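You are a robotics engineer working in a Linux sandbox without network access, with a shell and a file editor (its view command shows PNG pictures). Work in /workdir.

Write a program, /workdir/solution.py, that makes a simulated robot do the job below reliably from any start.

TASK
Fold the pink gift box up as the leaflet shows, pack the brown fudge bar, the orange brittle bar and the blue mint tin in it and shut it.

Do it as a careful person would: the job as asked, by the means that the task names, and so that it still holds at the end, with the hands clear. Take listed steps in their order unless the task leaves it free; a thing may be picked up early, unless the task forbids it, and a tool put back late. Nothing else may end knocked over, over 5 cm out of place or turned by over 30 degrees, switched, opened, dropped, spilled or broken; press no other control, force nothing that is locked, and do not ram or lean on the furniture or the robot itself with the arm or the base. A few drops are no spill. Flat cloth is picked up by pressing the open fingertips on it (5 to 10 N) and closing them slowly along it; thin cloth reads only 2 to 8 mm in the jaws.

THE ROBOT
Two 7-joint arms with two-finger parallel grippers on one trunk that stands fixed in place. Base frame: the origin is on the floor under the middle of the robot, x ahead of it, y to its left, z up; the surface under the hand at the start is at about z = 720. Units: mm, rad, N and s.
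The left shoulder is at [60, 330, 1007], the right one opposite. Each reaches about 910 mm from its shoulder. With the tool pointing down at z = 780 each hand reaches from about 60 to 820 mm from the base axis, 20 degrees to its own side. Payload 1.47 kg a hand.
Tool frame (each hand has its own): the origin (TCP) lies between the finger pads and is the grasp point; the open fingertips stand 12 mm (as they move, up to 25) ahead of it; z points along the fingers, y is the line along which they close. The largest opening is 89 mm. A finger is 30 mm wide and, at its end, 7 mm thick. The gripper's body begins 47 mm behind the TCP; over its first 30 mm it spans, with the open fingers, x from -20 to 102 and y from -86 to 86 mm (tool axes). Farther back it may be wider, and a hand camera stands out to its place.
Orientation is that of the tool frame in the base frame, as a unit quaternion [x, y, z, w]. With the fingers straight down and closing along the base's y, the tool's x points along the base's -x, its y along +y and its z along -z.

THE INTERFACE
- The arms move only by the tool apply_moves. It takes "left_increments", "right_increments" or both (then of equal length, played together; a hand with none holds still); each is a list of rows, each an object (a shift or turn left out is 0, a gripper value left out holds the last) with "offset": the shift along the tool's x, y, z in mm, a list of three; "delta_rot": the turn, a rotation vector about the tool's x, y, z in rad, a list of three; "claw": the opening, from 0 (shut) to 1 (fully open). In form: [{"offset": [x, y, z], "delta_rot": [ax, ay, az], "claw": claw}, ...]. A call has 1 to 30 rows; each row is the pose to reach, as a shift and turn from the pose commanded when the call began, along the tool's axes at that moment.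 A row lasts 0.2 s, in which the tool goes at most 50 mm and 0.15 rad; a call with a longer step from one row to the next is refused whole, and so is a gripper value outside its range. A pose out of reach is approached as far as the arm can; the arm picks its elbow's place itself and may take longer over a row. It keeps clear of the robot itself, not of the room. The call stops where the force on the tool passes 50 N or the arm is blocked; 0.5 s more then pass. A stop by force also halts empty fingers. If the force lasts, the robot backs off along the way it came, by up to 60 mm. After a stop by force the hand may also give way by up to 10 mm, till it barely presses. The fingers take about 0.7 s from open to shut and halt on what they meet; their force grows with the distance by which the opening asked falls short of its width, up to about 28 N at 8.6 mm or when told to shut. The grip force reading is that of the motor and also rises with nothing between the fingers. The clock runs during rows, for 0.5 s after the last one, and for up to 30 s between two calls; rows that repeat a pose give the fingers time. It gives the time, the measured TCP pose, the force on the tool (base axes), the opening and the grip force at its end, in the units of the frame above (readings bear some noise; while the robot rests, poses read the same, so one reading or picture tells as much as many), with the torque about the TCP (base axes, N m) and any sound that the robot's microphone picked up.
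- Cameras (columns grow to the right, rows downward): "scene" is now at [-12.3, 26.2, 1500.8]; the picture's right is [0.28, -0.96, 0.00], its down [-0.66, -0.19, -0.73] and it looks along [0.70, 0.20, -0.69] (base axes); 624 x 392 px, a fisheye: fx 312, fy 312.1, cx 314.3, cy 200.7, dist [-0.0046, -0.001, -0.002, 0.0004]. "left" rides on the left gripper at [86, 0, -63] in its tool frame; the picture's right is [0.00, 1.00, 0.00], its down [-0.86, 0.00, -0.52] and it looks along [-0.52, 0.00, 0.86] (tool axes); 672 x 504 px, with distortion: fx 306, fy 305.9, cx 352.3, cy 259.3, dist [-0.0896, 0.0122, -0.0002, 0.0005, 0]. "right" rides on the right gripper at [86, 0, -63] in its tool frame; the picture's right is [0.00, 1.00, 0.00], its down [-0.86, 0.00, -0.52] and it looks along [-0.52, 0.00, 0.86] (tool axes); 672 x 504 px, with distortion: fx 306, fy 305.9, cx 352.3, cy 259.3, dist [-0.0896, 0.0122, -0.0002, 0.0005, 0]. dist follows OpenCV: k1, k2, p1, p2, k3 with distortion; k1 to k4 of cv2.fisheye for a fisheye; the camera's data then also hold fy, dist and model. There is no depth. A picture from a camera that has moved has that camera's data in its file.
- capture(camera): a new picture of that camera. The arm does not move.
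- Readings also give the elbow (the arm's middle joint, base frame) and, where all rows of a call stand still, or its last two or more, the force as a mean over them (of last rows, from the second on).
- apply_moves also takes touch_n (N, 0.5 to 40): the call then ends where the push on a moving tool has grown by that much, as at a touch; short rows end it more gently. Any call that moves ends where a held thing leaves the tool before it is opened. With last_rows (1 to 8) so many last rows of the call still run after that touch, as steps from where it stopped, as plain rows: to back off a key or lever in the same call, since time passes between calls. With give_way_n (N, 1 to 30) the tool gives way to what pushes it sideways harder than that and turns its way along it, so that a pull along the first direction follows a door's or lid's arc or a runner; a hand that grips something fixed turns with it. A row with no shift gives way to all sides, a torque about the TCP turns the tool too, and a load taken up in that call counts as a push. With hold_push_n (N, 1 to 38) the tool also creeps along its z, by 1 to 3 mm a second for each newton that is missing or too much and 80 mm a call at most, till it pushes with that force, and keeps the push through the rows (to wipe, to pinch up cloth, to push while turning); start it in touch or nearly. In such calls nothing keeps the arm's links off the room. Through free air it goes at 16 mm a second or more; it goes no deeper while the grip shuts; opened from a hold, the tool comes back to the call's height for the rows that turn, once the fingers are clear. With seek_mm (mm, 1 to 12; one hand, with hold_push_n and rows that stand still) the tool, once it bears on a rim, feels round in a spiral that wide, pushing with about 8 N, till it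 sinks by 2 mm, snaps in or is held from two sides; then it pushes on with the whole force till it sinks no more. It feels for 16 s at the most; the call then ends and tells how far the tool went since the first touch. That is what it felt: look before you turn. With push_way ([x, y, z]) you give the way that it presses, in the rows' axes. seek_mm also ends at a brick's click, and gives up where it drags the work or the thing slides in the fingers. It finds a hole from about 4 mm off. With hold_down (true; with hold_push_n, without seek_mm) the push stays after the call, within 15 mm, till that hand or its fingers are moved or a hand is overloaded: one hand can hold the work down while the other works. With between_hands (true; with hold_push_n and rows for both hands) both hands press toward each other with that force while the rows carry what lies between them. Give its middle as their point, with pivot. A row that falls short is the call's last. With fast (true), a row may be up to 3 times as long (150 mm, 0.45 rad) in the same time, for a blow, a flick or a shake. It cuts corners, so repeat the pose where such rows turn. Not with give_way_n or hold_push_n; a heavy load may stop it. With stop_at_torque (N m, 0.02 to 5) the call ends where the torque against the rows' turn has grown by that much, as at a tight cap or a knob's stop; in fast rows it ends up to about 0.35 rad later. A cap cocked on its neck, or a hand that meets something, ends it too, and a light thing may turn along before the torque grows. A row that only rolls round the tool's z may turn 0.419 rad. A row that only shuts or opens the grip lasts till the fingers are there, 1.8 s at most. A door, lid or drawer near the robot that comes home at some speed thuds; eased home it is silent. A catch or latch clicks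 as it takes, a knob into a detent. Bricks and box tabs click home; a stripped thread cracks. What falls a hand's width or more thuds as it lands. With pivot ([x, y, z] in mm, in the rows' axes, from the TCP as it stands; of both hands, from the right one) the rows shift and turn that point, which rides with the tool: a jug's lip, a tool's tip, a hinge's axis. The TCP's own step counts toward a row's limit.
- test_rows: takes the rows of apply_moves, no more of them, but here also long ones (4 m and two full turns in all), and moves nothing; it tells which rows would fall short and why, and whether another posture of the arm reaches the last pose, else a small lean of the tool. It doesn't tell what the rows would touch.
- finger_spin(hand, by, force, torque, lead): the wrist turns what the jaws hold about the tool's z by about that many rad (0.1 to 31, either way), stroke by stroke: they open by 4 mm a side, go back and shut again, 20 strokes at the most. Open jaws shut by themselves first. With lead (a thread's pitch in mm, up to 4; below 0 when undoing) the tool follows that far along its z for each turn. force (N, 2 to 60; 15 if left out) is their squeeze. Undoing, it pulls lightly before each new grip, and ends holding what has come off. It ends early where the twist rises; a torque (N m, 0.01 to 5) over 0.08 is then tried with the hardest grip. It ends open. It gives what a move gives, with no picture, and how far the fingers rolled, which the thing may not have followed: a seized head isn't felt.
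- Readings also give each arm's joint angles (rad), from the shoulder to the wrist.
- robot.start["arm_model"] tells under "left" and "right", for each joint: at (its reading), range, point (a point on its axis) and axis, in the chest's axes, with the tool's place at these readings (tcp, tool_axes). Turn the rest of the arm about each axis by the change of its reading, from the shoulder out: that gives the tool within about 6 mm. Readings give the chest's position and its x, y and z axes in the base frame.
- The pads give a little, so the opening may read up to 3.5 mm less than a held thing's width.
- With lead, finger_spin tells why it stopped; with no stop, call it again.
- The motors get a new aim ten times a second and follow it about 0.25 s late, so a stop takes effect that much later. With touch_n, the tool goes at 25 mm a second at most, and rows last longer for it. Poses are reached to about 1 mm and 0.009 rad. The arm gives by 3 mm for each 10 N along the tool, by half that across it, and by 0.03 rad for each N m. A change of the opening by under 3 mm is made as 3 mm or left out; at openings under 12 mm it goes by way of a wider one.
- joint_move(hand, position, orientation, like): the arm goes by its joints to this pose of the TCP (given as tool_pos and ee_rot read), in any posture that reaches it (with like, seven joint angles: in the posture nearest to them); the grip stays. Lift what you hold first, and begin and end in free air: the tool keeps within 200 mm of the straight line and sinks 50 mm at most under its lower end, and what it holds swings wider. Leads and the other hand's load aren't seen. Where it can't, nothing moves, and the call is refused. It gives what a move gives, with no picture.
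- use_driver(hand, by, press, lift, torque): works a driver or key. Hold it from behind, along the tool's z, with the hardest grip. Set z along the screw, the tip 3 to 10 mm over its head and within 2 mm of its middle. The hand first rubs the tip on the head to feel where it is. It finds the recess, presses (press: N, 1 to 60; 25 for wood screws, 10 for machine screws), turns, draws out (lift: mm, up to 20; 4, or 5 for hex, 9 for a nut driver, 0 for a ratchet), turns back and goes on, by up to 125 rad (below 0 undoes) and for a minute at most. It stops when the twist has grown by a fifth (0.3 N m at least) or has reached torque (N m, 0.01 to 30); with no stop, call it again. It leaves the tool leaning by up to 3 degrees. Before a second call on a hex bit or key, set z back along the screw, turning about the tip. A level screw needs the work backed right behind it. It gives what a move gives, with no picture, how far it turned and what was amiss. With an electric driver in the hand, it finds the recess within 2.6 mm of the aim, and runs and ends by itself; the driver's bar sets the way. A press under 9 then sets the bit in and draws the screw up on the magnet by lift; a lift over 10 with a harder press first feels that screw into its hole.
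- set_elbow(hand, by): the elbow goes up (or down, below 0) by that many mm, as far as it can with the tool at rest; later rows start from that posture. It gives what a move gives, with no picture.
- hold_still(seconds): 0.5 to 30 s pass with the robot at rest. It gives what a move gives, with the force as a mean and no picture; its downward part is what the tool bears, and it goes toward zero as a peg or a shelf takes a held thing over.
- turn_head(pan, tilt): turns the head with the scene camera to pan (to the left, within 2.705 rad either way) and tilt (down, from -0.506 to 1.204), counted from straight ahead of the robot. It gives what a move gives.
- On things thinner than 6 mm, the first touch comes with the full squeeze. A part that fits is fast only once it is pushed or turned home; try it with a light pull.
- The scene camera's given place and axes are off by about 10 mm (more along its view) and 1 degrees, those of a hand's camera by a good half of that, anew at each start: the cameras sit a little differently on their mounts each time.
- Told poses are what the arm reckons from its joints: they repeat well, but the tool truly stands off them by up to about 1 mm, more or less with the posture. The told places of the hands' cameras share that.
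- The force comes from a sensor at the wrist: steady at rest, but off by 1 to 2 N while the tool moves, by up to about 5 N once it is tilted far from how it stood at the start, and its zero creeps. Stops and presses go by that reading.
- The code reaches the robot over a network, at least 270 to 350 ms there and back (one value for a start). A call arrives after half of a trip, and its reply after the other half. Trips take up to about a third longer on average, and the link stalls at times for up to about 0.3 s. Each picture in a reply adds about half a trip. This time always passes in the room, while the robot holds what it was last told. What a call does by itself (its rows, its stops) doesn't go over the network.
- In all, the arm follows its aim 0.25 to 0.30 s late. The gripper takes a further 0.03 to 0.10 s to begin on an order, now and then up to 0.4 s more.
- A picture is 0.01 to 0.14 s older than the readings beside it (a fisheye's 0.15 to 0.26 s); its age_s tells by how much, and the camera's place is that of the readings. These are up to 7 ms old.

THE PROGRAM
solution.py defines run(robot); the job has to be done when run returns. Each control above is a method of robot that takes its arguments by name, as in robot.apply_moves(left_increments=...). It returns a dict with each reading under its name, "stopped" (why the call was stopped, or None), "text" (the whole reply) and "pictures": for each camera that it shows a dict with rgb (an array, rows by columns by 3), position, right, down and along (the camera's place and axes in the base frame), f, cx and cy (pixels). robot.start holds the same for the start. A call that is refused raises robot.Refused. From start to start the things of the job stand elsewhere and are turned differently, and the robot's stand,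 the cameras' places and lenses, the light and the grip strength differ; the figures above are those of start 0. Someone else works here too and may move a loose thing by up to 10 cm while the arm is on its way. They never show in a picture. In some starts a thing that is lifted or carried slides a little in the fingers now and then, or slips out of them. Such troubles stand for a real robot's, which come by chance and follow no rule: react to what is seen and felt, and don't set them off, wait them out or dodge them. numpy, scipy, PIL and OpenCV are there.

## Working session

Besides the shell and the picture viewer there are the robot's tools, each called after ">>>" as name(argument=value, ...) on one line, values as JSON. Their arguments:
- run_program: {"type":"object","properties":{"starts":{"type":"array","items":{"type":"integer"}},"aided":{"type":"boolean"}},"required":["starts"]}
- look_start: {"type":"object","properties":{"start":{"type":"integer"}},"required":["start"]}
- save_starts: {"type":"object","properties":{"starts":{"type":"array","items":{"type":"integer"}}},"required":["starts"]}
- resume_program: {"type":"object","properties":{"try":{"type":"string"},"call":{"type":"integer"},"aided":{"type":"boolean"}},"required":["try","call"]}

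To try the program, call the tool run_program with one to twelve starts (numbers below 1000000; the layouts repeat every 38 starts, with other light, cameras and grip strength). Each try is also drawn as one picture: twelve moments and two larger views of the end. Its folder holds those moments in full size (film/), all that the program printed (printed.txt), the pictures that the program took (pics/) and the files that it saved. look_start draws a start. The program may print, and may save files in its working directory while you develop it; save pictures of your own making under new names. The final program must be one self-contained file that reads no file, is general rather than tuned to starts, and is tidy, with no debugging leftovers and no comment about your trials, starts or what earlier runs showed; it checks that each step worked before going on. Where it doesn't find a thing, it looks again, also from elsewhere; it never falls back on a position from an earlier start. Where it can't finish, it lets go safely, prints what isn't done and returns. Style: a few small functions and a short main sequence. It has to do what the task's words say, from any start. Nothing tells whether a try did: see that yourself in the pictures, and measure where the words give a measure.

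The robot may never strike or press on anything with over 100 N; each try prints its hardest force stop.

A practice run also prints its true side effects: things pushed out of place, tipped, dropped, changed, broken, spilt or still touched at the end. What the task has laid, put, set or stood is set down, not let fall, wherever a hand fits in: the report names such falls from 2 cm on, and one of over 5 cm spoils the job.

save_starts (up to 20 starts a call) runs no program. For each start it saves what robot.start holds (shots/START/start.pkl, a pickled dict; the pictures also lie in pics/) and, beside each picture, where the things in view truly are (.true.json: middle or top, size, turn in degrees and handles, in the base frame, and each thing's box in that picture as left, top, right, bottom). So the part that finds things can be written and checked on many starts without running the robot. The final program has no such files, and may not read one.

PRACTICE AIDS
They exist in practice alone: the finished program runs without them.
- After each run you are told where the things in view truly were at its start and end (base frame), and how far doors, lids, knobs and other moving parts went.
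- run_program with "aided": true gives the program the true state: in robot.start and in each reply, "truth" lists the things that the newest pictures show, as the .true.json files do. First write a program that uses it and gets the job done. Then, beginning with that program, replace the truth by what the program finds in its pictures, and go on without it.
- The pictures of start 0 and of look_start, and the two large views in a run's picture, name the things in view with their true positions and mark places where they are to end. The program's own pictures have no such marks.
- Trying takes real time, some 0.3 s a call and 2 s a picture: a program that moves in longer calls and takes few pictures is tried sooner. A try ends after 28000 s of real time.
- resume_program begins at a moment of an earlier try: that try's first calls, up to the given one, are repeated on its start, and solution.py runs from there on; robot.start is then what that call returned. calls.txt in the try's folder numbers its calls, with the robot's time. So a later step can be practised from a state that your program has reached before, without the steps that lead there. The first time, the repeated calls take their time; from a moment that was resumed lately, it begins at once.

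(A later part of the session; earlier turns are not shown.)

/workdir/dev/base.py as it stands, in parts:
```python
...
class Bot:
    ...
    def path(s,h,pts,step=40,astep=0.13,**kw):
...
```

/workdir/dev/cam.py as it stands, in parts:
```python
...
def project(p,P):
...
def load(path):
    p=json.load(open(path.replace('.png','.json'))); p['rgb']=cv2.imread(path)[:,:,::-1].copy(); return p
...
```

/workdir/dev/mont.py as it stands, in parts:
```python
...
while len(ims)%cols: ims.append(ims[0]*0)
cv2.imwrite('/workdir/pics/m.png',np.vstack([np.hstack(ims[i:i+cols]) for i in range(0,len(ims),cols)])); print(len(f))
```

>>> resume_program(try="runs/028_start1", call=120, aided=true)

```text
start 1: the program crashed; ended at 540 s after 106 calls; force stops 1, the hardest at 67 N; side effects: gift fudge is still touched; gift box left side is still touched; picture: runs/031_start1/film.png
truly, at the start (base frame, mm): pink gift box middle [567.0, -147.0, 721.0], turned -163.0 degrees; brown fudge bar middle [399.0, -33.0, 728.0], turned 148.0 degrees; pink gift box inside top [568.0, -149.0, 723.0], turned -163.0 degrees; orange brittle bar middle [360.0, -276.0, 728.0], turned -175.0 degrees; blue mint tin middle [816.0, -320.0, 728.0], turned -125.0 degrees; pink gift box right back ear middle [493.0, -249.0, 721.0], turned to 0.0 degrees (shut 90.0, open 0.0); pink gift box right lid wing middle [524.0, -317.0, 721.0], turned to 0.0 degrees (shut 90.0, open 0.0); pink gift box right side middle [470.0, -177.0, 721.0], turned to -0.0 degrees (shut 90.0, open 0.0); pink gift box lid middle [610.0, -288.0, 721.0], turned to 0.0 degrees (shut 90.0, open 0.0); pink gift box back wall middle [589.0, -220.0, 721.0], turned to 0.0 degrees (shut 90.0, open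 0.0); pink gift box right front ear middle [448.0, -103.0, 721.0], turned to -0.0 degrees (shut 90.0, open 0.0); pink gift box lid flap middle [629.0, -352.0, 721.0], turned to 0.0 degrees (shut 90.0, open 0.0); pink gift box inner wall middle [532.0, -31.0, 721.0], turned to 0.0 degrees (shut 90.0, open 0.0); pink gift box wall top middle [538.0, -52.0, 721.0], turned to -0.0 degrees (shut 90.0, open 0.0); pink gift box front wall middle [545.0, -74.0, 721.0], turned to -0.0 degrees (shut 90.0, open 0.0); pink gift box left front ear middle [641.0, -44.0, 721.0], turned to -0.0 degrees (shut 90.0, open 0.0)
truly, at the end (base frame, mm): pink gift box middle [516.0, -28.0, 721.0], turned 179.0 degrees; brown fudge bar middle [564.0, -36.0, 757.0], turned -90.0 degrees; pink gift box inside top [516.0, -30.0, 723.0], turned 179.0 degrees; orange brittle bar middle [360.0, -276.0, 728.0], turned -175.0 degrees; blue mint tin middle [816.0, -320.0, 728.0], turned -125.0 degrees; pink gift box left side middle [597.0, -29.0, 741.0], turned to 90.9 degrees (shut 90.0, open 0.0); pink gift box left back ear middle [575.0, -82.0, 740.0], turned to 88.6 degrees (shut 90.0, open 0.0); pink gift box wall top middle [517.0, 26.0, 761.0], turned to 80.7 degrees (shut 90.0, open 0.0); pink gift box inner wall middle [517.0, 22.0, 742.0], turned to 98.1 degrees (shut 90.0, open 0.0); pink gift box back wall middle [515.0, -104.0, 721.0], turned to 0.0 degrees (shut 90.0, open 0.0); pink gift box right back ear middle [457.0, -82.0, 741.0], turned to 85.0 degrees (shut 90.0, open 0.0); pink gift box right side middle [435.0, -27.0, 741.0], turned to 90.7 degrees (shut 90.0, open 0.0); pink gift box lid flap middle [514.0, -216.0, 766.0], turned to 95.8 degrees (shut 90.0, open 0.0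); pink gift box left lid wing middle [590.0, -172.0, 751.0], turned to 96.7 degrees (shut 90.0, open 0.0); pink gift box lid middle [515.0, -173.0, 737.0], turned to 17.0 degrees (shut 90.0, open 0.0); pink gift box right lid wing middle [439.0, -170.0, 751.0], turned to 93.8 degrees (shut 90.0, open 0.0)
truly, parts that move: pink gift box right back ear turns from 90 (shut) to 0 (open) degrees: 0 at the start, 0 to 85.1 on the way, 85 at the end; pink gift box right lid wing turns from 90 (shut) to 0 (open) degrees: 0 at the start, 0 to 158.7 on the way, 93.8 at the end; pink gift box right side turns from 90 (shut) to 0 (open) degrees: -0 at the start, -0 to 90.8 on the way, 90.7 at the end; pink gift box lid turns from 90 (shut) to 0 (open) degrees: 0 at the start, 0 to 43 on the way, 17 at the end; pink gift box back wall turns from 90 (shut) to 0 (open) degrees: 0 at the start, -0.1 to 5.5 on the way, 0 at the end; pink gift box right front ear turns from 90 (shut) to 0 (open) degrees: -0 at the start, -0 to 89.5 on the way, 89.5 at the end; pink gift box lid flap turns from 90 (shut) to 0 (open) degrees: 0 at the start, 0 to 161.7 on the way, 95.8 at the end; pink gift box inner wall turns from 90 (shut) to 0 (open) degrees: 0 at the start, 0 to 108.8 on the way, 98.1 at the end
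p=81
 r [  0.1 219.2  17.8] F [1.4 6.2 0.7]  T 521 -30 722 180.0 iwall=98 lbear=89 llwing=97 lside=91 lflap=56 rbear=85 rlwing=94 rside=91 wtop=81
 at 154 r [ -0.1 182.3  12.4] F [1.6 2.4 2.7] at 160 r [ -0.6 180.   10.6] F [0.7 2.7 2. ]  T 521 -30 722 180.0 iwall=98 lbear=89 llwing=97 lside=91 lflap=162 rbear=85 rlwing=94 rside=91 wtop=81
  T 521 -30 722 180.0 iwall=98 lbear=89 llwing=97 lside=91 lflap=96 rbear=85 rlwing=94 rside=91 wtop=81
  T 518 -28 722 179.0 iwall=98 lbear=89 llwing=97 lside=91 lflap=96 rbear=85 rlwing=94 rside=91 wtop=81
hold l [ -1.9 -16.7   2.5] F [-1.2 -0.9 24.2] r [ -1.2 200.5   0.1] F [ 2.1 10.4  3.6] r [ -1.1 196.5  29.6] F [-0.5  9.1  0.9]  T 519 -29 721 179.0 bwall=6 iwall=98 lbear=89 llwing=97 lside=91 lid=9 lflap=97 rbear=85 rlwing=94 rside=91 wtop=81
 r [ -0.7 170.3  73.2] F [-1.   5.6  2.6]  T 519 -29 721 179.0 bwall=1 iwall=98 lbear=89 llwing=97 lside=91 lid=43 lflap=96 rbear=85 rlwing=94 rside=91 wtop=81
 r [  1.5 103.6 126.8] F [-0.1  0.1 -0.7]  T 519 -29 721 179.0 iwall=98 lbear=89 lfear=90 lside=91 lid=17 lflap=96 rbear=85 rfear=90 rside=91 wtop=81
 r [  2.3   6.3 132. ] F [-0.1 -0.1 -0.1]  T 519 -29 721 179.0 fwall=89 iwall=98 lbear=89 llwing=97 lside=91 lid=17 rbear=85 rlwing=94 rside=91 wtop=81
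  T 519 -29 721 179.0 iwall=98 lbear=89 lside=91 lid=17 lflap=96 rbear=85 rfear=90 rlwing=94 rside=91 wtop=81
  T 516 -28 722 180.0 iwall=98 lbear=89 llwing=97 lid=18 lflap=96 rbear=85 rfear=90 rlwing=94 rside=91 wtop=81
grip 37.2 7.8
   ! stopped in row 18 (left hand): the force on the tool passed its limit at 67 N (the readings are from after the stop); the commanded pose is now the measured one [] []
Traceback (most recent call last):
  File "solution.py", line 265, in run
    g=grab(b,'left',(720,130),down(0),38,36); place(b,'left',B,(-47,7),down(270),g,38); away(b,'left')
                                              ~~~~~^^^^^^^^^^^^^^^^^^^^^^^^^^^^^^^^^^^
  File "solution.py", line 241, in place
    travel(b,h,p+5*Z,R,high=850); print('carry',b.last[h+'_width'],b.last[h+'_finger_force'])
    ~~~~~~^^^^^^^^^^^^^^^^^^^^^^
  File "solution.py", line 91, in travel
    if b.last['stopped']: raise Exception('travel stopped')
                          ^^^^^^^^^^^^^^^^^^^^^^^^^^^^^^^^^
Exception: travel stopped
```

```bash
cat /workdir/runs/031_start1/printed.txt | sed 's/lbear=89 //; s/lside=91 //; s/rbear=85 //; s/rside=91 //; s/lfear=90 //' | head -42
```

```text
  T 528 -29 721 180.0 fwall=91 iwall=47 wtop=99
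  T 528 -29 721 180.0 fwall=45 iwall=22 wtop=56
0 A [-41.8 -48.7   9.1] w 9.2 22.4 F [-0.8 -0.4  5.3]  T 528 -29 721 180.0 fwall=90 iwall=109 wtop=72
t angles: [0.12, 0.471, 0.386, 2.299, -0.136, 0.162, -2.566]
right_elbow: [233.0, -289.0, 1246.1]
left joints allow a turn about the tool's z of: [4.189, -2.967]
chest position: [-0.6, -0.1, 1007.0]
chest axes: [[1.0, 0.0, 0.0007], [0.0, 1.0, 0.0], [-0.0007, 0.0, 1.0]]
head pan, tilt: [-0.41, 0.707]
off A [-39.7 -39.2  75.1] w 30.5 0.0 F [-0.1  0.3  0. ]  T 528 -29 721 180.0 fwall=89 iwall=100 wtop=78
  T 528 -29 721 180.0 fwall=89 iwall=100 wtop=78
  T 522 -31 721 -180.0 fwall=89 iwall=100 wtop=79
hold l [ 32.9 135.5   2.6] F [ 6.  -3.1 33.9]table 0.1 edge at 1.1 r [-110.1  158.2    0.5] F [-14.9  -0.7  -0.2] r [-84.4 158.1  16.1] F [-0.2  0.6 -0.2]  T 524 -33 722 180.0 iwall=98 llwing=5 wtop=81
  T 524 -33 722 180.0 iwall=98 llwing=5 wtop=81
 r [-98.6 158.7  23.2] F [-7.2  0.   2.9]  T 524 -33 722 180.0 iwall=98 llwing=54 wtop=81
 at 154 r [-57.4 158.6  13.2] F [-0.7  1.5  2.9] at 162 r [-55.4 158.3  10.7] F [-1.9  1.3  1.9]  T 524 -33 722 180.0 iwall=98 llwing=163 wtop=81
  T 524 -34 722 180.0 iwall=98 llwing=97 wtop=81
  T 523 -29 722 180.0 iwall=98 llwing=97 wtop=81
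hold l [-37.3 134.9   2.6] F [-2.  -0.5 31.4]table 0.0 edge at -2.8 r [106.2 158.    0.1] F [14.2  0.5  9.7] at 159 r [ 52.9 157.9  11.4] F [2.4 0.2 2. ]  T 525 -32 722 -180.0 iwall=98 llwing=97 rlwing=94 wtop=81
  T 519 -27 722 180.0 iwall=98 llwing=97 rlwing=94 wtop=81
hold l [ -1.8 118.6   1.9] F [ 5.2 -8.2 33.3]table -0.1 edge at 2.8 r [ -1.  231.8   0.1] F [ 0.4 14.2  2.3] r [ -1.1 225.3  19.8] F [ 1.5 13.1  3.7]  T 521 -30 722 180.0 iwall=98 llwing=97 lflap=40 rlwing=94 wtop=81
  T 521 -30 722 180.0 iwall=98 llwing=97 lflap=17 rlwing=94 wtop=81
 r [  0.1 219.2  17.8] F [1.4 6.2 0.7]  T 521 -30 722 180.0 iwall=98 llwing=97 lflap=56 rlwing=94 wtop=81
 at 154 r [ -0.1 182.3  12.4] F [1.6 2.4 2.7] at 160 r [ -0.6 180.   10.6] F [0.7 2.7 2. ]  T 521 -30 722 180.0 iwall=98 llwing=97 lflap=162 rlwing=94 wtop=81
  T 521 -30 722 180.0 iwall=98 llwing=97 lflap=96 rlwing=94 wtop=81
  T 518 -28 722 179.0 iwall=98 llwing=97 lflap=96 rlwing=94 wtop=81
hold l [ -1.9 -16.7   2.5] F [-1.2 -0.9 24.2] r [ -1.2 200.5   0.1] F [ 2.1 10.4  3.6] r [ -1.1 196.5  29.6] F [-0.5  9.1  0.9]  T 519 -29 721 179.0 bwall=6 iwall=98 llwing=97 lid=9 lflap=97 rlwing=94 wtop=81
 r [ -0.7 170.3  73.2] F [-1.   5.6  2.6]  T 519 -29 721 179.0 bwall=1 iwall=98 llwing=97 lid=43 lflap=96 rlwing=94 wtop=81
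 r [  1.5 103.6 126.8] F [-0.1  0.1 -0.7]  T 519 -29 721 179.0 iwall=98 lid=17 lflap=96 rfear=90 wtop=81
 r [  2.3   6.3 132. ] F [-0.1 -0.1 -0.1]  T 519 -29 721 179.0 fwall=89 iwall=98 llwing=97 lid=17 rlwing=94 wtop=81
  T 519 -29 721 179.0 iwall=98 lid=17 lflap=96 rfear=90 rlwing=94 wtop=81
  T 516 -28 722 180.0 iwall=98 llwing=97 lid=18 lflap=96 rfear=90 rlwing=94 wtop=81
grip 37.2 7.8
   ! stopped in row 18 (left hand): the force on the tool passed its limit at 67 N (the readings are from after the stop); the commanded pose is now the measured one [] []
Traceback (most recent call last):
  File "solution.py", line 265, in run
    g=grab(b,'left',(720,130),down(0),38,36); place(b,'left',B,(-47,7),down(270),g,38); away(b,'left')
                                              ~~~~~^^^^^^^^^^^^^^^^^^^^^^^^^^^^^^^^^^^
```

```bash
cd /workdir
cat > dev/fp.py <<'E'
import sys; sys.path.insert(0,'dev')
from cam import *
out=[]
for f in ['runs/026_start1/pics/167_left.png','runs/027_start1/pics/169_left.png']:
    p=load(f); p['position']=[86,0,-63]; p['right']=[0,1,0]; p['down']=[-.857,0,-.515]; p['along']=[-.515,0,.857]
    ys=np.arange(-75,75,0.2); zs=np.arange(-50,32,0.2); Zz,Y=np.meshgrid(zs,ys,indexing='ij')
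    uv=project(p,np.c_[np.full(Y.size,11),Y.ravel(),Zz.ravel()]).reshape(*Y.shape,2).astype(np.float32)
    im=cv2.remap(p['rgb'][:,:,::-1],uv[...,0],uv[...,1],cv2.INTER_CUBIC); im=(255*(im/255.)**0.55).astype(np.uint8)
    for y in range(-70,75,10): cv2.line(im,(int((y+75)*5),0),(int((y+75)*5),409),(0,255,255),1); cv2.putText(im,str(y),(int((y+75)*5)+2,405),0,0.4,(0,0,255),1)
    for z in range(-50,32,10): cv2.line(im,(0,int((z+50)*5)),(749,int((z+50)*5)),(0,255,255),1); cv2.putText(im,str(z),(2,int((z+50)*5)+12),0,0.4,(0,0,255),1)
    out.append(im)
cv2.imwrite('pics/m.png',np.hstack(out))
E
python dev/fp.py
```

```text
(no output)
```

View /workdir/pics/m.png

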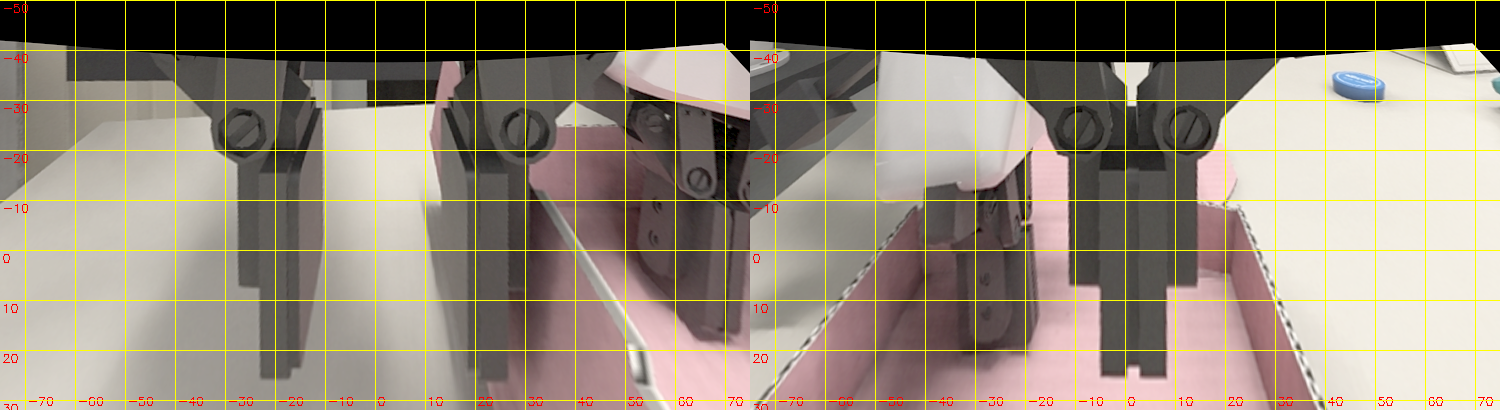

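```bash
cd /workdir
cat > solution.py <<'E'
import time
def run(robot):
    t=time.time()
    for i in range(4):
        robot.apply_moves(left_increments=[dict(offset=[0,0,(-1)**i*k]) for k in range(1,31)])
    print(t,time.time())
E
grep -n "" runs/031_start1/calls.txt | sed -n '195,226p' | awk '{printf "%s:%s:%s ",$1,$2,substr($4,1,3)}'
```

```text
195:195:470.2:app 196:196:477.0:hol 197:197:477.3:cap 198:198:480.8:app 199:199:481.1:cap 200:200:482.7:app 201:201:483.1:cap 202:202:487.5:app 203:203:489.6:app 204:204:491.1:app 205:205:492.7:app 206:206:494.4:app 207:207:496.6:app 208:208:499.5:app 209:209:502.4:app 210:210:502.8:cap 211:211:505.5:app 212:212:505.8:cap 213:213:509.6:app 214:214:509.9:cap 215:215:514.4:app 216:216:514.6:cap 217:217:518.6:hol 218:218:522.7:app 219:219:523.0:cap 220:220:524.5:app 221:221:526.4:app 222:222:528.7:app 223:223:529.0:cap 224:224:533.2:app 225:225:535.1:app 226:226:539.7:app 
```

>>> run_program(starts=[1,3,4,5,6,7])

```text
start 1: the program ran to its end; ended at 28 s after 4 calls; force stops 0; side effects: none; picture: runs/032_start1/film.png
truly, at the start (base frame, mm): pink gift box middle [567.0, -147.0, 721.0], turned -163.0 degrees; brown fudge bar middle [399.0, -33.0, 728.0], turned 148.0 degrees; pink gift box inside top [568.0, -149.0, 723.0], turned -163.0 degrees; orange brittle bar middle [360.0, -276.0, 728.0], turned -175.0 degrees; blue mint tin middle [816.0, -320.0, 728.0], turned -125.0 degrees; pink gift box right back ear middle [493.0, -249.0, 721.0], turned to 0.0 degrees (shut 90.0, open 0.0); pink gift box right lid wing middle [524.0, -317.0, 721.0], turned to 0.0 degrees (shut 90.0, open 0.0); pink gift box right side middle [470.0, -177.0, 721.0], turned to -0.0 degrees (shut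 90.0, open 0.0); pink gift box lid middle [610.0, -288.0, 721.0], turned to 0.0 degrees (shut 90.0, open 0.0); pink gift box back wall middle [589.0, -220.0, 721.0], turned to 0.0 degrees (shut 90.0, open 0.0); pink gift box right front ear middle [448.0, -103.0, 721.0], turned to -0.0 degrees (shut 90.0, open 0.0); pink gift box lid flap middle [629.0, -352.0, 721.0], turned to 0.0 degrees (shut 90.0, open 0.0); pink gift box inner wall middle [532.0, -31.0, 721.0], turned to 0.0 degrees (shut 90.0, open 0.0); pink gift box wall top middle [538.0, -52.0, 721.0], turned to -0.0 degrees (shut 90.0, open 0.0); pink gift box front wall middle [545.0, -74.0, 721.0], turned to -0.0 degrees (shut 90.0, open 0.0); pink gift box left front ear middle [641.0, -44.0, 721.0], turned to -0.0 degrees (shut 90.0, open 0.0)
truly, at the end (base frame, mm): pink gift box middle [567.0, -147.0, 721.0], turned -163.0 degrees; brown fudge bar middle [399.0, -33.0, 728.0], turned 148.0 degrees; pink gift box inside top [568.0, -149.0, 723.0], turned -163.0 degrees; orange brittle bar middle [360.0, -276.0, 728.0], turned -175.0 degrees; blue mint tin middle [816.0, -320.0, 728.0], turned -125.0 degrees; pink gift box right back ear middle [493.0, -249.0, 721.0], turned to 0.0 degrees (shut 90.0, open 0.0); pink gift box right lid wing middle [524.0, -317.0, 721.0], turned to 0.0 degrees (shut 90.0, open 0.0); pink gift box right side middle [470.0, -177.0, 721.0], turned to -0.0 degrees (shut 90.0, open 0.0); pink gift box lid middle [610.0, -288.0, 721.0], turned to 0.0 degrees (shut 90.0, open 0.0); pink gift box back wall middle [589.0, -220.0, 721.0], turned to 0.0 degrees (shut 90.0, open 0.0); pink gift box right front ear middle [448.0, -103.0, 721.0], turned to -0.0 degrees (shut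 90.0, open 0.0); pink gift box lid flap middle [629.0, -352.0, 721.0], turned to 0.0 degrees (shut 90.0, open 0.0); pink gift box inner wall middle [532.0, -31.0, 721.0], turned to 0.0 degrees (shut 90.0, open 0.0); pink gift box wall top middle [538.0, -52.0, 721.0], turned to -0.0 degrees (shut 90.0, open 0.0); pink gift box front wall middle [545.0, -74.0, 721.0], turned to -0.0 degrees (shut 90.0, open 0.0); pink gift box left front ear middle [641.0, -44.0, 721.0], turned to -0.0 degrees (shut 90.0, open 0.0)
truly, parts that move: pink gift box right back ear turns from 90 (shut) to 0 (open) degrees: 0 at the start, 0 to 0 on the way, 0 at the end; pink gift box right lid wing turns from 90 (shut) to 0 (open) degrees: 0 at the start, 0 to 0 on the way, 0 at the end; pink gift box right side turns from 90 (shut) to 0 (open) degrees: -0 at the start, -0 to -0 on the way, -0 at the end; pink gift box lid turns from 90 (shut) to 0 (open) degrees: 0 at the start, 0 to 0 on the way, 0 at the end; pink gift box back wall turns from 90 (shut) to 0 (open) degrees: 0 at the start, 0 to 0 on the way, 0 at the end; pink gift box right front ear turns from 90 (shut) to 0 (open) degrees: -0 at the start, -0 to -0 on the way, -0 at the end; pink gift box lid flap turns from 90 (shut) to 0 (open) degrees: 0 at the start, 0 to 0 on the way, 0 at the end; pink gift box inner wall turns from 90 (shut) to 0 (open) degrees: 0 at the start, 0 to 0 on the way, 0 at the end
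1798991069.3862896 1798991108.7401946

start 3: the program ran to its end; ended at 27 s after 4 calls; force stops 0; side effects: none; picture: runs/032_start3/film.png
truly, at the start (base frame, mm): pink gift box middle [604.0, -110.0, 721.0], turned 132.0 degrees; brown fudge bar middle [419.0, 67.0, 728.0], turned -34.0 degrees; pink gift box inside top [603.0, -111.0, 723.0], turned 132.0 degrees; orange brittle bar middle [328.0, -175.0, 728.0], turned 127.0 degrees; blue mint tin middle [739.0, -332.0, 728.0], turned -68.0 degrees; pink gift box right side middle [537.0, -34.0, 721.0], turned to -0.0 degrees (shut 90.0, open 0.0); pink gift box right front ear middle [595.0, 17.0, 721.0], turned to -0.0 degrees (shut 90.0, open 0.0); pink gift box right back ear middle [481.0, -85.0, 721.0], turned to 0.0 degrees (shut 90.0, open 0.0); pink gift box left lid wing middle [553.0, -277.0, 721.0], turned to 0.0 degrees (shut 90.0, open 0.0); pink gift box lid flap middle [445.0, -252.0, 721.0], turned to 0.0 degrees (shut 90.0, open 0.0); pink gift box right lid wing middle [432.0, -141.0, 721.0], turned to 0.0 degrees (shut 90.0, open 0.0); pink gift box lid middle [494.0, -208.0, 721.0], turned to 0.0 degrees (shut 90.0, open 0.0); pink gift box front wall middle [661.0, -59.0, 721.0], turned to -0.0 degrees (shut 90.0, open 0.0); pink gift box left back ear middle [615.0, -235.0, 721.0], turned to 0.0 degrees (shut 90.0, open 0.0); pink gift box back wall middle [547.0, -160.0, 721.0], turned to 0.0 degrees (shut 90.0, open 0.0); pink gift box wall top middle [678.0, -44.0, 721.0], turned to -0.0 degrees (shut 90.0, open 0.0)
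truly, at the end (base frame, mm): pink gift box middle [604.0, -110.0, 721.0], turned 132.0 degrees; brown fudge bar middle [419.0, 67.0, 728.0], turned -34.0 degrees; pink gift box inside top [603.0, -111.0, 723.0], turned 132.0 degrees; orange brittle bar middle [328.0, -175.0, 728.0], turned 127.0 degrees; blue mint tin middle [739.0, -332.0, 728.0], turned -68.0 degrees; pink gift box right side middle [537.0, -34.0, 721.0], turned to -0.0 degrees (shut 90.0, open 0.0); pink gift box right front ear middle [595.0, 17.0, 721.0], turned to -0.0 degrees (shut 90.0, open 0.0); pink gift box right back ear middle [481.0, -85.0, 721.0], turned to 0.0 degrees (shut 90.0, open 0.0); pink gift box left lid wing middle [553.0, -277.0, 721.0], turned to 0.0 degrees (shut 90.0, open 0.0); pink gift box lid flap middle [445.0, -252.0, 721.0], turned to 0.0 degrees (shut 90.0, open 0.0); pink gift box right lid wing middle [432.0, -141.0, 721.0], turned to 0.0 degrees (shut 90.0, open 0.0); pink gift box lid middle [494.0, -208.0, 721.0], turned to 0.0 degrees (shut 90.0, open 0.0); pink gift box front wall middle [661.0, -59.0, 721.0], turned to -0.0 degrees (shut 90.0, open 0.0); pink gift box left back ear middle [615.0, -235.0, 721.0], turned to 0.0 degrees (shut 90.0, open 0.0); pink gift box back wall middle [547.0, -160.0, 721.0], turned to 0.0 degrees (shut 90.0, open 0.0); pink gift box wall top middle [678.0, -44.0, 721.0], turned to -0.0 degrees (shut 90.0, open 0.0)
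truly, parts that move: pink gift box right side turns from 90 (shut) to 0 (open) degrees: -0 at the start, -0 to -0 on the way, -0 at the end; pink gift box right front ear turns from 90 (shut) to 0 (open) degrees: -0 at the start, -0 to -0 on the way, -0 at the end; pink gift box right back ear turns from 90 (shut) to 0 (open) degrees: 0 at the start, 0 to 0 on the way, 0 at the end; pink gift box left lid wing turns from 90 (shut) to 0 (open) degrees: 0 at the start, 0 to 0 on the way, 0 at the end; pink gift box lid flap turns from 90 (shut) to 0 (open) degrees: 0 at the start, 0 to 0 on the way, 0 at the end; pink gift box right lid wing turns from 90 (shut) to 0 (open) degrees: 0 at the start, 0 to 0 on the way, 0 at the end; pink gift box lid turns from 90 (shut) to 0 (open) degrees: 0 at the start, 0 to 0 on the way, 0 at the end; pink gift box front wall turns from 90 (shut) to 0 (open) degrees: -0 at the start, -0 to -0 on the way, -0 at the end
1798991090.1338215 1798991129.974502

start 4: the program ran to its end; ended at 28 s after 4 calls; force stops 0; side effects: none; picture: runs/032_start4/film.png
truly, at the start (base frame, mm): pink gift box middle [653.0, -289.0, 721.0], turned 169.0 degrees; brown fudge bar middle [417.0, 113.0, 728.0], turned 117.0 degrees; pink gift box inside top [652.0, -291.0, 723.0], turned 169.0 degrees; orange brittle bar middle [396.0, -107.0, 728.0], turned 90.0 degrees; blue mint tin middle [820.0, -249.0, 728.0], turned 99.0 degrees; pink gift box right lid wing middle [534.0, -418.0, 721.0], turned to 0.0 degrees (shut 90.0, open 0.0); pink gift box right back ear middle [539.0, -343.0, 721.0], turned to 0.0 degrees (shut 90.0, open 0.0); pink gift box right side middle [553.0, -269.0, 721.0], turned to -0.0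 degrees (shut 90.0, open 0.0); pink gift box lid middle [624.0, -433.0, 721.0], turned to 0.0 degrees (shut 90.0, open 0.0); pink gift box back wall middle [638.0, -364.0, 721.0], turned to 0.0 degrees (shut 90.0, open 0.0); pink gift box lid flap middle [611.0, -499.0, 721.0], turned to 0.0 degrees (shut 90.0, open 0.0); pink gift box right front ear middle [569.0, -193.0, 721.0], turned to -0.0 degrees (shut 90.0, open 0.0); pink gift box left lid wing middle [712.0, -453.0, 721.0], turned to 0.0 degrees (shut 90.0, open 0.0); pink gift box front wall middle [668.0, -214.0, 721.0], turned to -0.0 degrees (shut 90.0, open 0.0); pink gift box inner wall middle [676.0, -170.0, 721.0], turned to 0.0 degrees (shut 90.0, open 0.0); pink gift box left back ear middle [737.0, -383.0, 721.0], turned to 0.0 degrees (shut 90.0, open 0.0)
truly, at the end (base frame, mm): pink gift box middle [653.0, -289.0, 721.0], turned 169.0 degrees; brown fudge bar middle [417.0, 113.0, 728.0], turned 117.0 degrees; pink gift box inside top [652.0, -291.0, 723.0], turned 169.0 degrees; orange brittle bar middle [396.0, -107.0, 728.0], turned 90.0 degrees; blue mint tin middle [820.0, -249.0, 728.0], turned 99.0 degrees; pink gift box right lid wing middle [534.0, -418.0, 721.0], turned to 0.0 degrees (shut 90.0, open 0.0); pink gift box right back ear middle [539.0, -343.0, 721.0], turned to 0.0 degrees (shut 90.0, open 0.0); pink gift box right side middle [553.0, -269.0, 721.0], turned to -0.0 degrees (shut 90.0, open 0.0); pink gift box lid middle [624.0, -433.0, 721.0], turned to 0.0 degrees (shut 90.0, open 0.0); pink gift box back wall middle [638.0, -364.0, 721.0], turned to 0.0 degrees (shut 90.0, open 0.0); pink gift box lid flap middle [611.0, -499.0, 721.0], turned to 0.0 degrees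 (shut 90.0, open 0.0); pink gift box right front ear middle [569.0, -193.0, 721.0], turned to -0.0 degrees (shut 90.0, open 0.0); pink gift box left lid wing middle [712.0, -453.0, 721.0], turned to 0.0 degrees (shut 90.0, open 0.0); pink gift box front wall middle [668.0, -214.0, 721.0], turned to -0.0 degrees (shut 90.0, open 0.0); pink gift box inner wall middle [676.0, -170.0, 721.0], turned to 0.0 degrees (shut 90.0, open 0.0); pink gift box left back ear middle [737.0, -383.0, 721.0], turned to 0.0 degrees (shut 90.0, open 0.0)
truly, parts that move: pink gift box right lid wing turns from 90 (shut) to 0 (open) degrees: 0 at the start, 0 to 0 on the way, 0 at the end; pink gift box right back ear turns from 90 (shut) to 0 (open) degrees: 0 at the start, 0 to 0 on the way, 0 at the end; pink gift box right side turns from 90 (shut) to 0 (open) degrees: -0 at the start, -0 to -0 on the way, -0 at the end; pink gift box lid turns from 90 (shut) to 0 (open) degrees: 0 at the start, 0 to 0 on the way, 0 at the end; pink gift box back wall turns from 90 (shut) to 0 (open) degrees: 0 at the start, 0 to 0 on the way, 0 at the end; pink gift box lid flap turns from 90 (shut) to 0 (open) degrees: 0 at the start, 0 to 0 on the way, 0 at the end; pink gift box right front ear turns from 90 (shut) to 0 (open) degrees: -0 at the start, -0 to -0 on the way, -0 at the end; pink gift box left lid wing turns from 90 (shut) to 0 (open) degrees: 0 at the start, 0 to 0 on the way, 0 at the end
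1798991089.6015172 1798991128.1367834

start 5: the program ran to its end; ended at 27 s after 4 calls; force stops 0; side effects: none; picture: runs/032_start5/film.png
truly, at the start (base frame, mm): pink gift box middle [646.0, -85.0, 721.0], turned 131.0 degrees; brown fudge bar middle [362.0, 25.0, 728.0], turned 74.0 degrees; pink gift box inside top [644.0, -86.0, 723.0], turned 131.0 degrees; orange brittle bar middle [355.0, -175.0, 728.0], turned 106.0 degrees; blue mint tin middle [734.0, -267.0, 728.0], turned -145.0 degrees; pink gift box lid flap middle [485.0, -226.0, 721.0], turned to 0.0 degrees (shut 90.0, open 0.0); pink gift box right lid wing middle [473.0, -116.0, 721.0], turned to 0.0 degrees (shut 90.0, open 0.0); pink gift box lid middle [535.0, -182.0, 721.0], turned to 0.0 degrees (shut 90.0, open 0.0); pink gift box right side middle [579.0, -9.0, 721.0], turned to -0.0 degrees (shut 90.0, open 0.0); pink gift box right back ear middle [522.0, -59.0, 721.0], turned to 0.0 degrees (shut 90.0, open 0.0); pink gift box right front ear middle [637.0, 42.0, 721.0], turned to -0.0 degrees (shut 90.0, open 0.0); pink gift box back wall middle [588.0, -135.0, 721.0], turned to 0.0 degrees (shut 90.0, open 0.0); pink gift box left lid wing middle [594.0, -252.0, 721.0], turned to 0.0 degrees (shut 90.0, open 0.0); pink gift box left back ear middle [656.0, -210.0, 721.0], turned to 0.0 degrees (shut 90.0, open 0.0); pink gift box front wall middle [703.0, -34.0, 721.0], turned to -0.0 degrees (shut 90.0, open 0.0); pink gift box wall top middle [720.0, -19.0, 721.0], turned to -0.0 degrees (shut 90.0, open 0.0)
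truly, at the end (base frame, mm): pink gift box middle [646.0, -85.0, 721.0], turned 131.0 degrees; brown fudge bar middle [362.0, 25.0, 728.0], turned 74.0 degrees; pink gift box inside top [644.0, -86.0, 723.0], turned 131.0 degrees; orange brittle bar middle [355.0, -175.0, 728.0], turned 106.0 degrees; blue mint tin middle [734.0, -267.0, 728.0], turned -145.0 degrees; pink gift box lid flap middle [485.0, -226.0, 721.0], turned to 0.0 degrees (shut 90.0, open 0.0); pink gift box right lid wing middle [473.0, -116.0, 721.0], turned to 0.0 degrees (shut 90.0, open 0.0); pink gift box lid middle [535.0, -182.0, 721.0], turned to 0.0 degrees (shut 90.0, open 0.0); pink gift box right side middle [579.0, -9.0, 721.0], turned to -0.0 degrees (shut 90.0, open 0.0); pink gift box right back ear middle [522.0, -59.0, 721.0], turned to 0.0 degrees (shut 90.0, open 0.0); pink gift box right front ear middle [637.0, 42.0, 721.0], turned to -0.0 degrees (shut 90.0, open 0.0); pink gift box back wall middle [588.0, -135.0, 721.0], turned to 0.0 degrees (shut 90.0, open 0.0); pink gift box left lid wing middle [594.0, -252.0, 721.0], turned to 0.0 degrees (shut 90.0, open 0.0); pink gift box left back ear middle [656.0, -210.0, 721.0], turned to 0.0 degrees (shut 90.0, open 0.0); pink gift box front wall middle [703.0, -34.0, 721.0], turned to -0.0 degrees (shut 90.0, open 0.0); pink gift box wall top middle [720.0, -19.0, 721.0], turned to -0.0 degrees (shut 90.0, open 0.0)
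truly, parts that move: pink gift box lid flap turns from 90 (shut) to 0 (open) degrees: 0 at the start, 0 to 0 on the way, 0 at the end; pink gift box right lid wing turns from 90 (shut) to 0 (open) degrees: 0 at the start, 0 to 0 on the way, 0 at the end; pink gift box lid turns from 90 (shut) to 0 (open) degrees: 0 at the start, 0 to 0 on the way, 0 at the end; pink gift box right side turns from 90 (shut) to 0 (open) degrees: -0 at the start, -0 to -0 on the way, -0 at the end; pink gift box right back ear turns from 90 (shut) to 0 (open) degrees: 0 at the start, 0 to 0 on the way, 0 at the end; pink gift box right front ear turns from 90 (shut) to 0 (open) degrees: -0 at the start, -0 to -0 on the way, -0 at the end; pink gift box back wall turns from 90 (shut) to 0 (open) degrees: 0 at the start, 0 to 0 on the way, 0 at the end; pink gift box left lid wing turns from 90 (shut) to 0 (open) degrees: 0 at the start, 0 to 0 on the way, 0 at the end
1798991069.354184 1798991107.2593935

start 6: the program ran to its end; ended at 28 s after 4 calls; force stops 0; side effects: none; picture: runs/032_start6/film.png
truly, at the start (base frame, mm): pink gift box middle [534.0, -152.0, 721.0], turned -158.0 degrees; brown fudge bar middle [309.0, -142.0, 728.0], turned 179.0 degrees; pink gift box inside top [535.0, -154.0, 723.0], turned -158.0 degrees; orange brittle bar middle [354.0, 132.0, 728.0], turned -30.0 degrees; blue mint tin middle [736.0, -186.0, 728.0], turned 14.0 degrees; pink gift box inner wall middle [489.0, -39.0, 721.0], turned to 0.0 degrees (shut 90.0, open 0.0); pink gift box wall top middle [498.0, -60.0, 721.0], turned to -0.0 degrees (shut 90.0, open 0.0); pink gift box front wall middle [506.0, -81.0, 721.0], turned to -0.0 degrees (shut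 90.0, open 0.0); pink gift box left front ear middle [599.0, -43.0, 722.0], turned to -0.0 degrees (shut 90.0, open 0.0); pink gift box right front ear middle [412.0, -118.0, 722.0], turned to -0.0 degrees (shut 90.0, open 0.0); pink gift box left side middle [628.0, -114.0, 721.0], turned to -0.0 degrees (shut 90.0, open 0.0); pink gift box right lid wing middle [505.0, -325.0, 721.0], turned to 0.0 degrees (shut 90.0, open 0.0); pink gift box right side middle [440.0, -190.0, 721.0], turned to -0.0 degrees (shut 90.0, open 0.0); pink gift box right back ear middle [469.0, -260.0, 721.0], turned to 0.0 degrees (shut 90.0, open 0.0); pink gift box lid flap middle [614.0, -351.0, 721.0], turned to 0.0 degrees (shut 90.0, open 0.0); pink gift box lid middle [589.0, -289.0, 721.0], turned to 0.0 degrees (shut 90.0, open 0.0)
truly, at the end (base frame, mm): pink gift box middle [534.0, -152.0, 721.0], turned -158.0 degrees; brown fudge bar middle [309.0, -142.0, 728.0], turned 179.0 degrees; pink gift box inside top [535.0, -154.0, 723.0], turned -158.0 degrees; orange brittle bar middle [354.0, 132.0, 728.0], turned -30.0 degrees; blue mint tin middle [736.0, -186.0, 728.0], turned 14.0 degrees; pink gift box inner wall middle [489.0, -39.0, 721.0], turned to 0.0 degrees (shut 90.0, open 0.0); pink gift box wall top middle [498.0, -60.0, 721.0], turned to -0.0 degrees (shut 90.0, open 0.0); pink gift box front wall middle [506.0, -81.0, 721.0], turned to -0.0 degrees (shut 90.0, open 0.0); pink gift box left front ear middle [599.0, -43.0, 722.0], turned to -0.0 degrees (shut 90.0, open 0.0); pink gift box right front ear middle [412.0, -118.0, 722.0], turned to -0.0 degrees (shut 90.0, open 0.0); pink gift box left side middle [628.0, -114.0, 721.0], turned to -0.0 degrees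 (shut 90.0, open 0.0); pink gift box right lid wing middle [505.0, -325.0, 721.0], turned to 0.0 degrees (shut 90.0, open 0.0); pink gift box right side middle [440.0, -190.0, 721.0], turned to -0.0 degrees (shut 90.0, open 0.0); pink gift box right back ear middle [469.0, -260.0, 721.0], turned to 0.0 degrees (shut 90.0, open 0.0); pink gift box lid flap middle [614.0, -351.0, 721.0], turned to 0.0 degrees (shut 90.0, open 0.0); pink gift box lid middle [589.0, -289.0, 721.0], turned to 0.0 degrees (shut 90.0, open 0.0)
truly, parts that move: pink gift box inner wall turns from 90 (shut) to 0 (open) degrees: 0 at the start, 0 to 0 on the way, 0 at the end; pink gift box wall top turns from 90 (shut) to 0 (open) degrees: -0 at the start, -0 to -0 on the way, -0 at the end; pink gift box front wall turns from 90 (shut) to 0 (open) degrees: -0 at the start, -0 to -0 on the way, -0 at the end; pink gift box left front ear turns from 90 (shut) to 0 (open) degrees: -0 at the start, -0 to -0 on the way, -0 at the end; pink gift box right front ear turns from 90 (shut) to 0 (open) degrees: -0 at the start, -0 to -0 on the way, -0 at the end; pink gift box left side turns from 90 (shut) to 0 (open) degrees: -0 at the start, -0 to -0 on the way, -0 at the end; pink gift box right lid wing turns from 90 (shut) to 0 (open) degrees: 0 at the start, 0 to 0 on the way, 0 at the end; pink gift box right side turns from 90 (shut) to 0 (open) degrees: -0 at the start, -0 to -0 on the way, -0 at the end
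1798991069.3596625 1798991109.3420014

start 7: the program ran to its end; ended at 28 s after 4 calls; force stops 0; side effects: none; picture: runs/032_start7/film.png
truly, at the start (base frame, mm): pink gift box middle [588.0, -177.0, 721.0], turned -20.0 degrees; brown fudge bar middle [539.0, 102.0, 728.0], turned -35.0 degrees; pink gift box inside top [588.0, -175.0, 723.0], turned -20.0 degrees; orange brittle bar middle [429.0, -113.0, 728.0], turned -99.0 degrees; blue mint tin middle [828.0, -302.0, 728.0], turned 103.0 degrees; pink gift box inner wall middle [546.0, -291.0, 721.0], turned to 0.0 degrees (shut 90.0, open 0.0); pink gift box wall top middle [554.0, -270.0, 721.0], turned to -0.0 degrees (shut 90.0, open 0.0); pink gift box front wall middle [562.0, -248.0, 721.0], turned to -0.0 degrees (shut 90.0, open 0.0); pink gift box right front ear middle [656.0, -284.0, 721.0], turned to -0.0 degrees (shut 90.0, open 0.0); pink gift box left front ear middle [467.0, -215.0, 721.0], turned to -0.0 degrees (shut 90.0, open 0.0); pink gift box left lid wing middle [553.0, -5.0, 721.0], turned to 0.0 degrees (shut 90.0, open 0.0); pink gift box right side middle [683.0, -211.0, 721.0], turned to -0.0 degrees (shut 90.0, open 0.0); pink gift box left side middle [493.0, -142.0, 721.0], turned to -0.0 degrees (shut 90.0, open 0.0); pink gift box left back ear middle [519.0, -71.0, 721.0], turned to 0.0 degrees (shut 90.0, open 0.0); pink gift box lid flap middle [660.0, 25.0, 721.0], turned to 0.0 degrees (shut 90.0, open 0.0); pink gift box back wall middle [614.0, -105.0, 721.0], turned to 0.0 degrees (shut 90.0, open 0.0)
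truly, at the end (base frame, mm): pink gift box middle [588.0, -177.0, 721.0], turned -20.0 degrees; brown fudge bar middle [539.0, 102.0, 728.0], turned -35.0 degrees; pink gift box inside top [588.0, -175.0, 723.0], turned -20.0 degrees; orange brittle bar middle [429.0, -113.0, 728.0], turned -99.0 degrees; blue mint tin middle [828.0, -302.0, 728.0], turned 103.0 degrees; pink gift box inner wall middle [546.0, -291.0, 721.0], turned to 0.0 degrees (shut 90.0, open 0.0); pink gift box wall top middle [554.0, -270.0, 721.0], turned to -0.0 degrees (shut 90.0, open 0.0); pink gift box front wall middle [562.0, -248.0, 721.0], turned to -0.0 degrees (shut 90.0, open 0.0); pink gift box right front ear middle [656.0, -284.0, 721.0], turned to -0.0 degrees (shut 90.0, open 0.0); pink gift box left front ear middle [467.0, -215.0, 721.0], turned to -0.0 degrees (shut 90.0, open 0.0); pink gift box left lid wing middle [553.0, -5.0, 721.0], turned to 0.0 degrees (shut 90.0, open 0.0); pink gift box right side middle [683.0, -211.0, 721.0], turned to -0.0 degrees (shut 90.0, open 0.0); pink gift box left side middle [493.0, -142.0, 721.0], turned to -0.0 degrees (shut 90.0, open 0.0); pink gift box left back ear middle [519.0, -71.0, 721.0], turned to 0.0 degrees (shut 90.0, open 0.0); pink gift box lid flap middle [660.0, 25.0, 721.0], turned to 0.0 degrees (shut 90.0, open 0.0); pink gift box back wall middle [614.0, -105.0, 721.0], turned to 0.0 degrees (shut 90.0, open 0.0)
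truly, parts that move: pink gift box inner wall turns from 90 (shut) to 0 (open) degrees: 0 at the start, 0 to 0 on the way, 0 at the end; pink gift box wall top turns from 90 (shut) to 0 (open) degrees: -0 at the start, -0 to -0 on the way, -0 at the end; pink gift box front wall turns from 90 (shut) to 0 (open) degrees: -0 at the start, -0 to -0 on the way, -0 at the end; pink gift box right front ear turns from 90 (shut) to 0 (open) degrees: -0 at the start, -0 to -0 on the way, -0 at the end; pink gift box left front ear turns from 90 (shut) to 0 (open) degrees: -0 at the start, -0 to -0 on the way, -0 at the end; pink gift box left lid wing turns from 90 (shut) to 0 (open) degrees: 0 at the start, 0 to 0 on the way, 0 at the end; pink gift box right side turns from 90 (shut) to 0 (open) degrees: -0 at the start, -0 to -0 on the way, -0 at the end; pink gift box left side turns from 90 (shut) to 0 (open) degrees: -0 at the start, -0 to -0 on the way, -0 at the end
1798991069.3326914 1798991108.0903816
```

```bash
cd /workdir; ls -l --time-style=full-iso runs/03[2-9]*/printed.txt; cat runs/03[2-9]*/printed.txt
```

```text
-rw-r--r-- 1 agent agent 38 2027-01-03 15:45:08.737006033 +0000 runs/032_start1/printed.txt
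-rw-r--r-- 1 agent agent 37 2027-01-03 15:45:29.971708341 +0000 runs/032_start3/printed.txt
-rw-r--r-- 1 agent agent 38 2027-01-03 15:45:28.130991364 +0000 runs/032_start4/printed.txt
-rw-r--r-- 1 agent agent 37 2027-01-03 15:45:07.254826270 +0000 runs/032_start5/printed.txt
-rw-r--r-- 1 agent agent 38 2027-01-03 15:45:09.334826358 +0000 runs/032_start6/printed.txt
-rw-r--r-- 1 agent agent 38 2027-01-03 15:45:08.086826305 +0000 runs/032_start7/printed.txt
1798991069.3862896 1798991108.7401946
1798991090.1338215 1798991129.974502
1798991089.6015172 1798991128.1367834
1798991069.354184 1798991107.2593935
1798991069.3596625 1798991109.3420014
1798991069.3326914 1798991108.0903816
```

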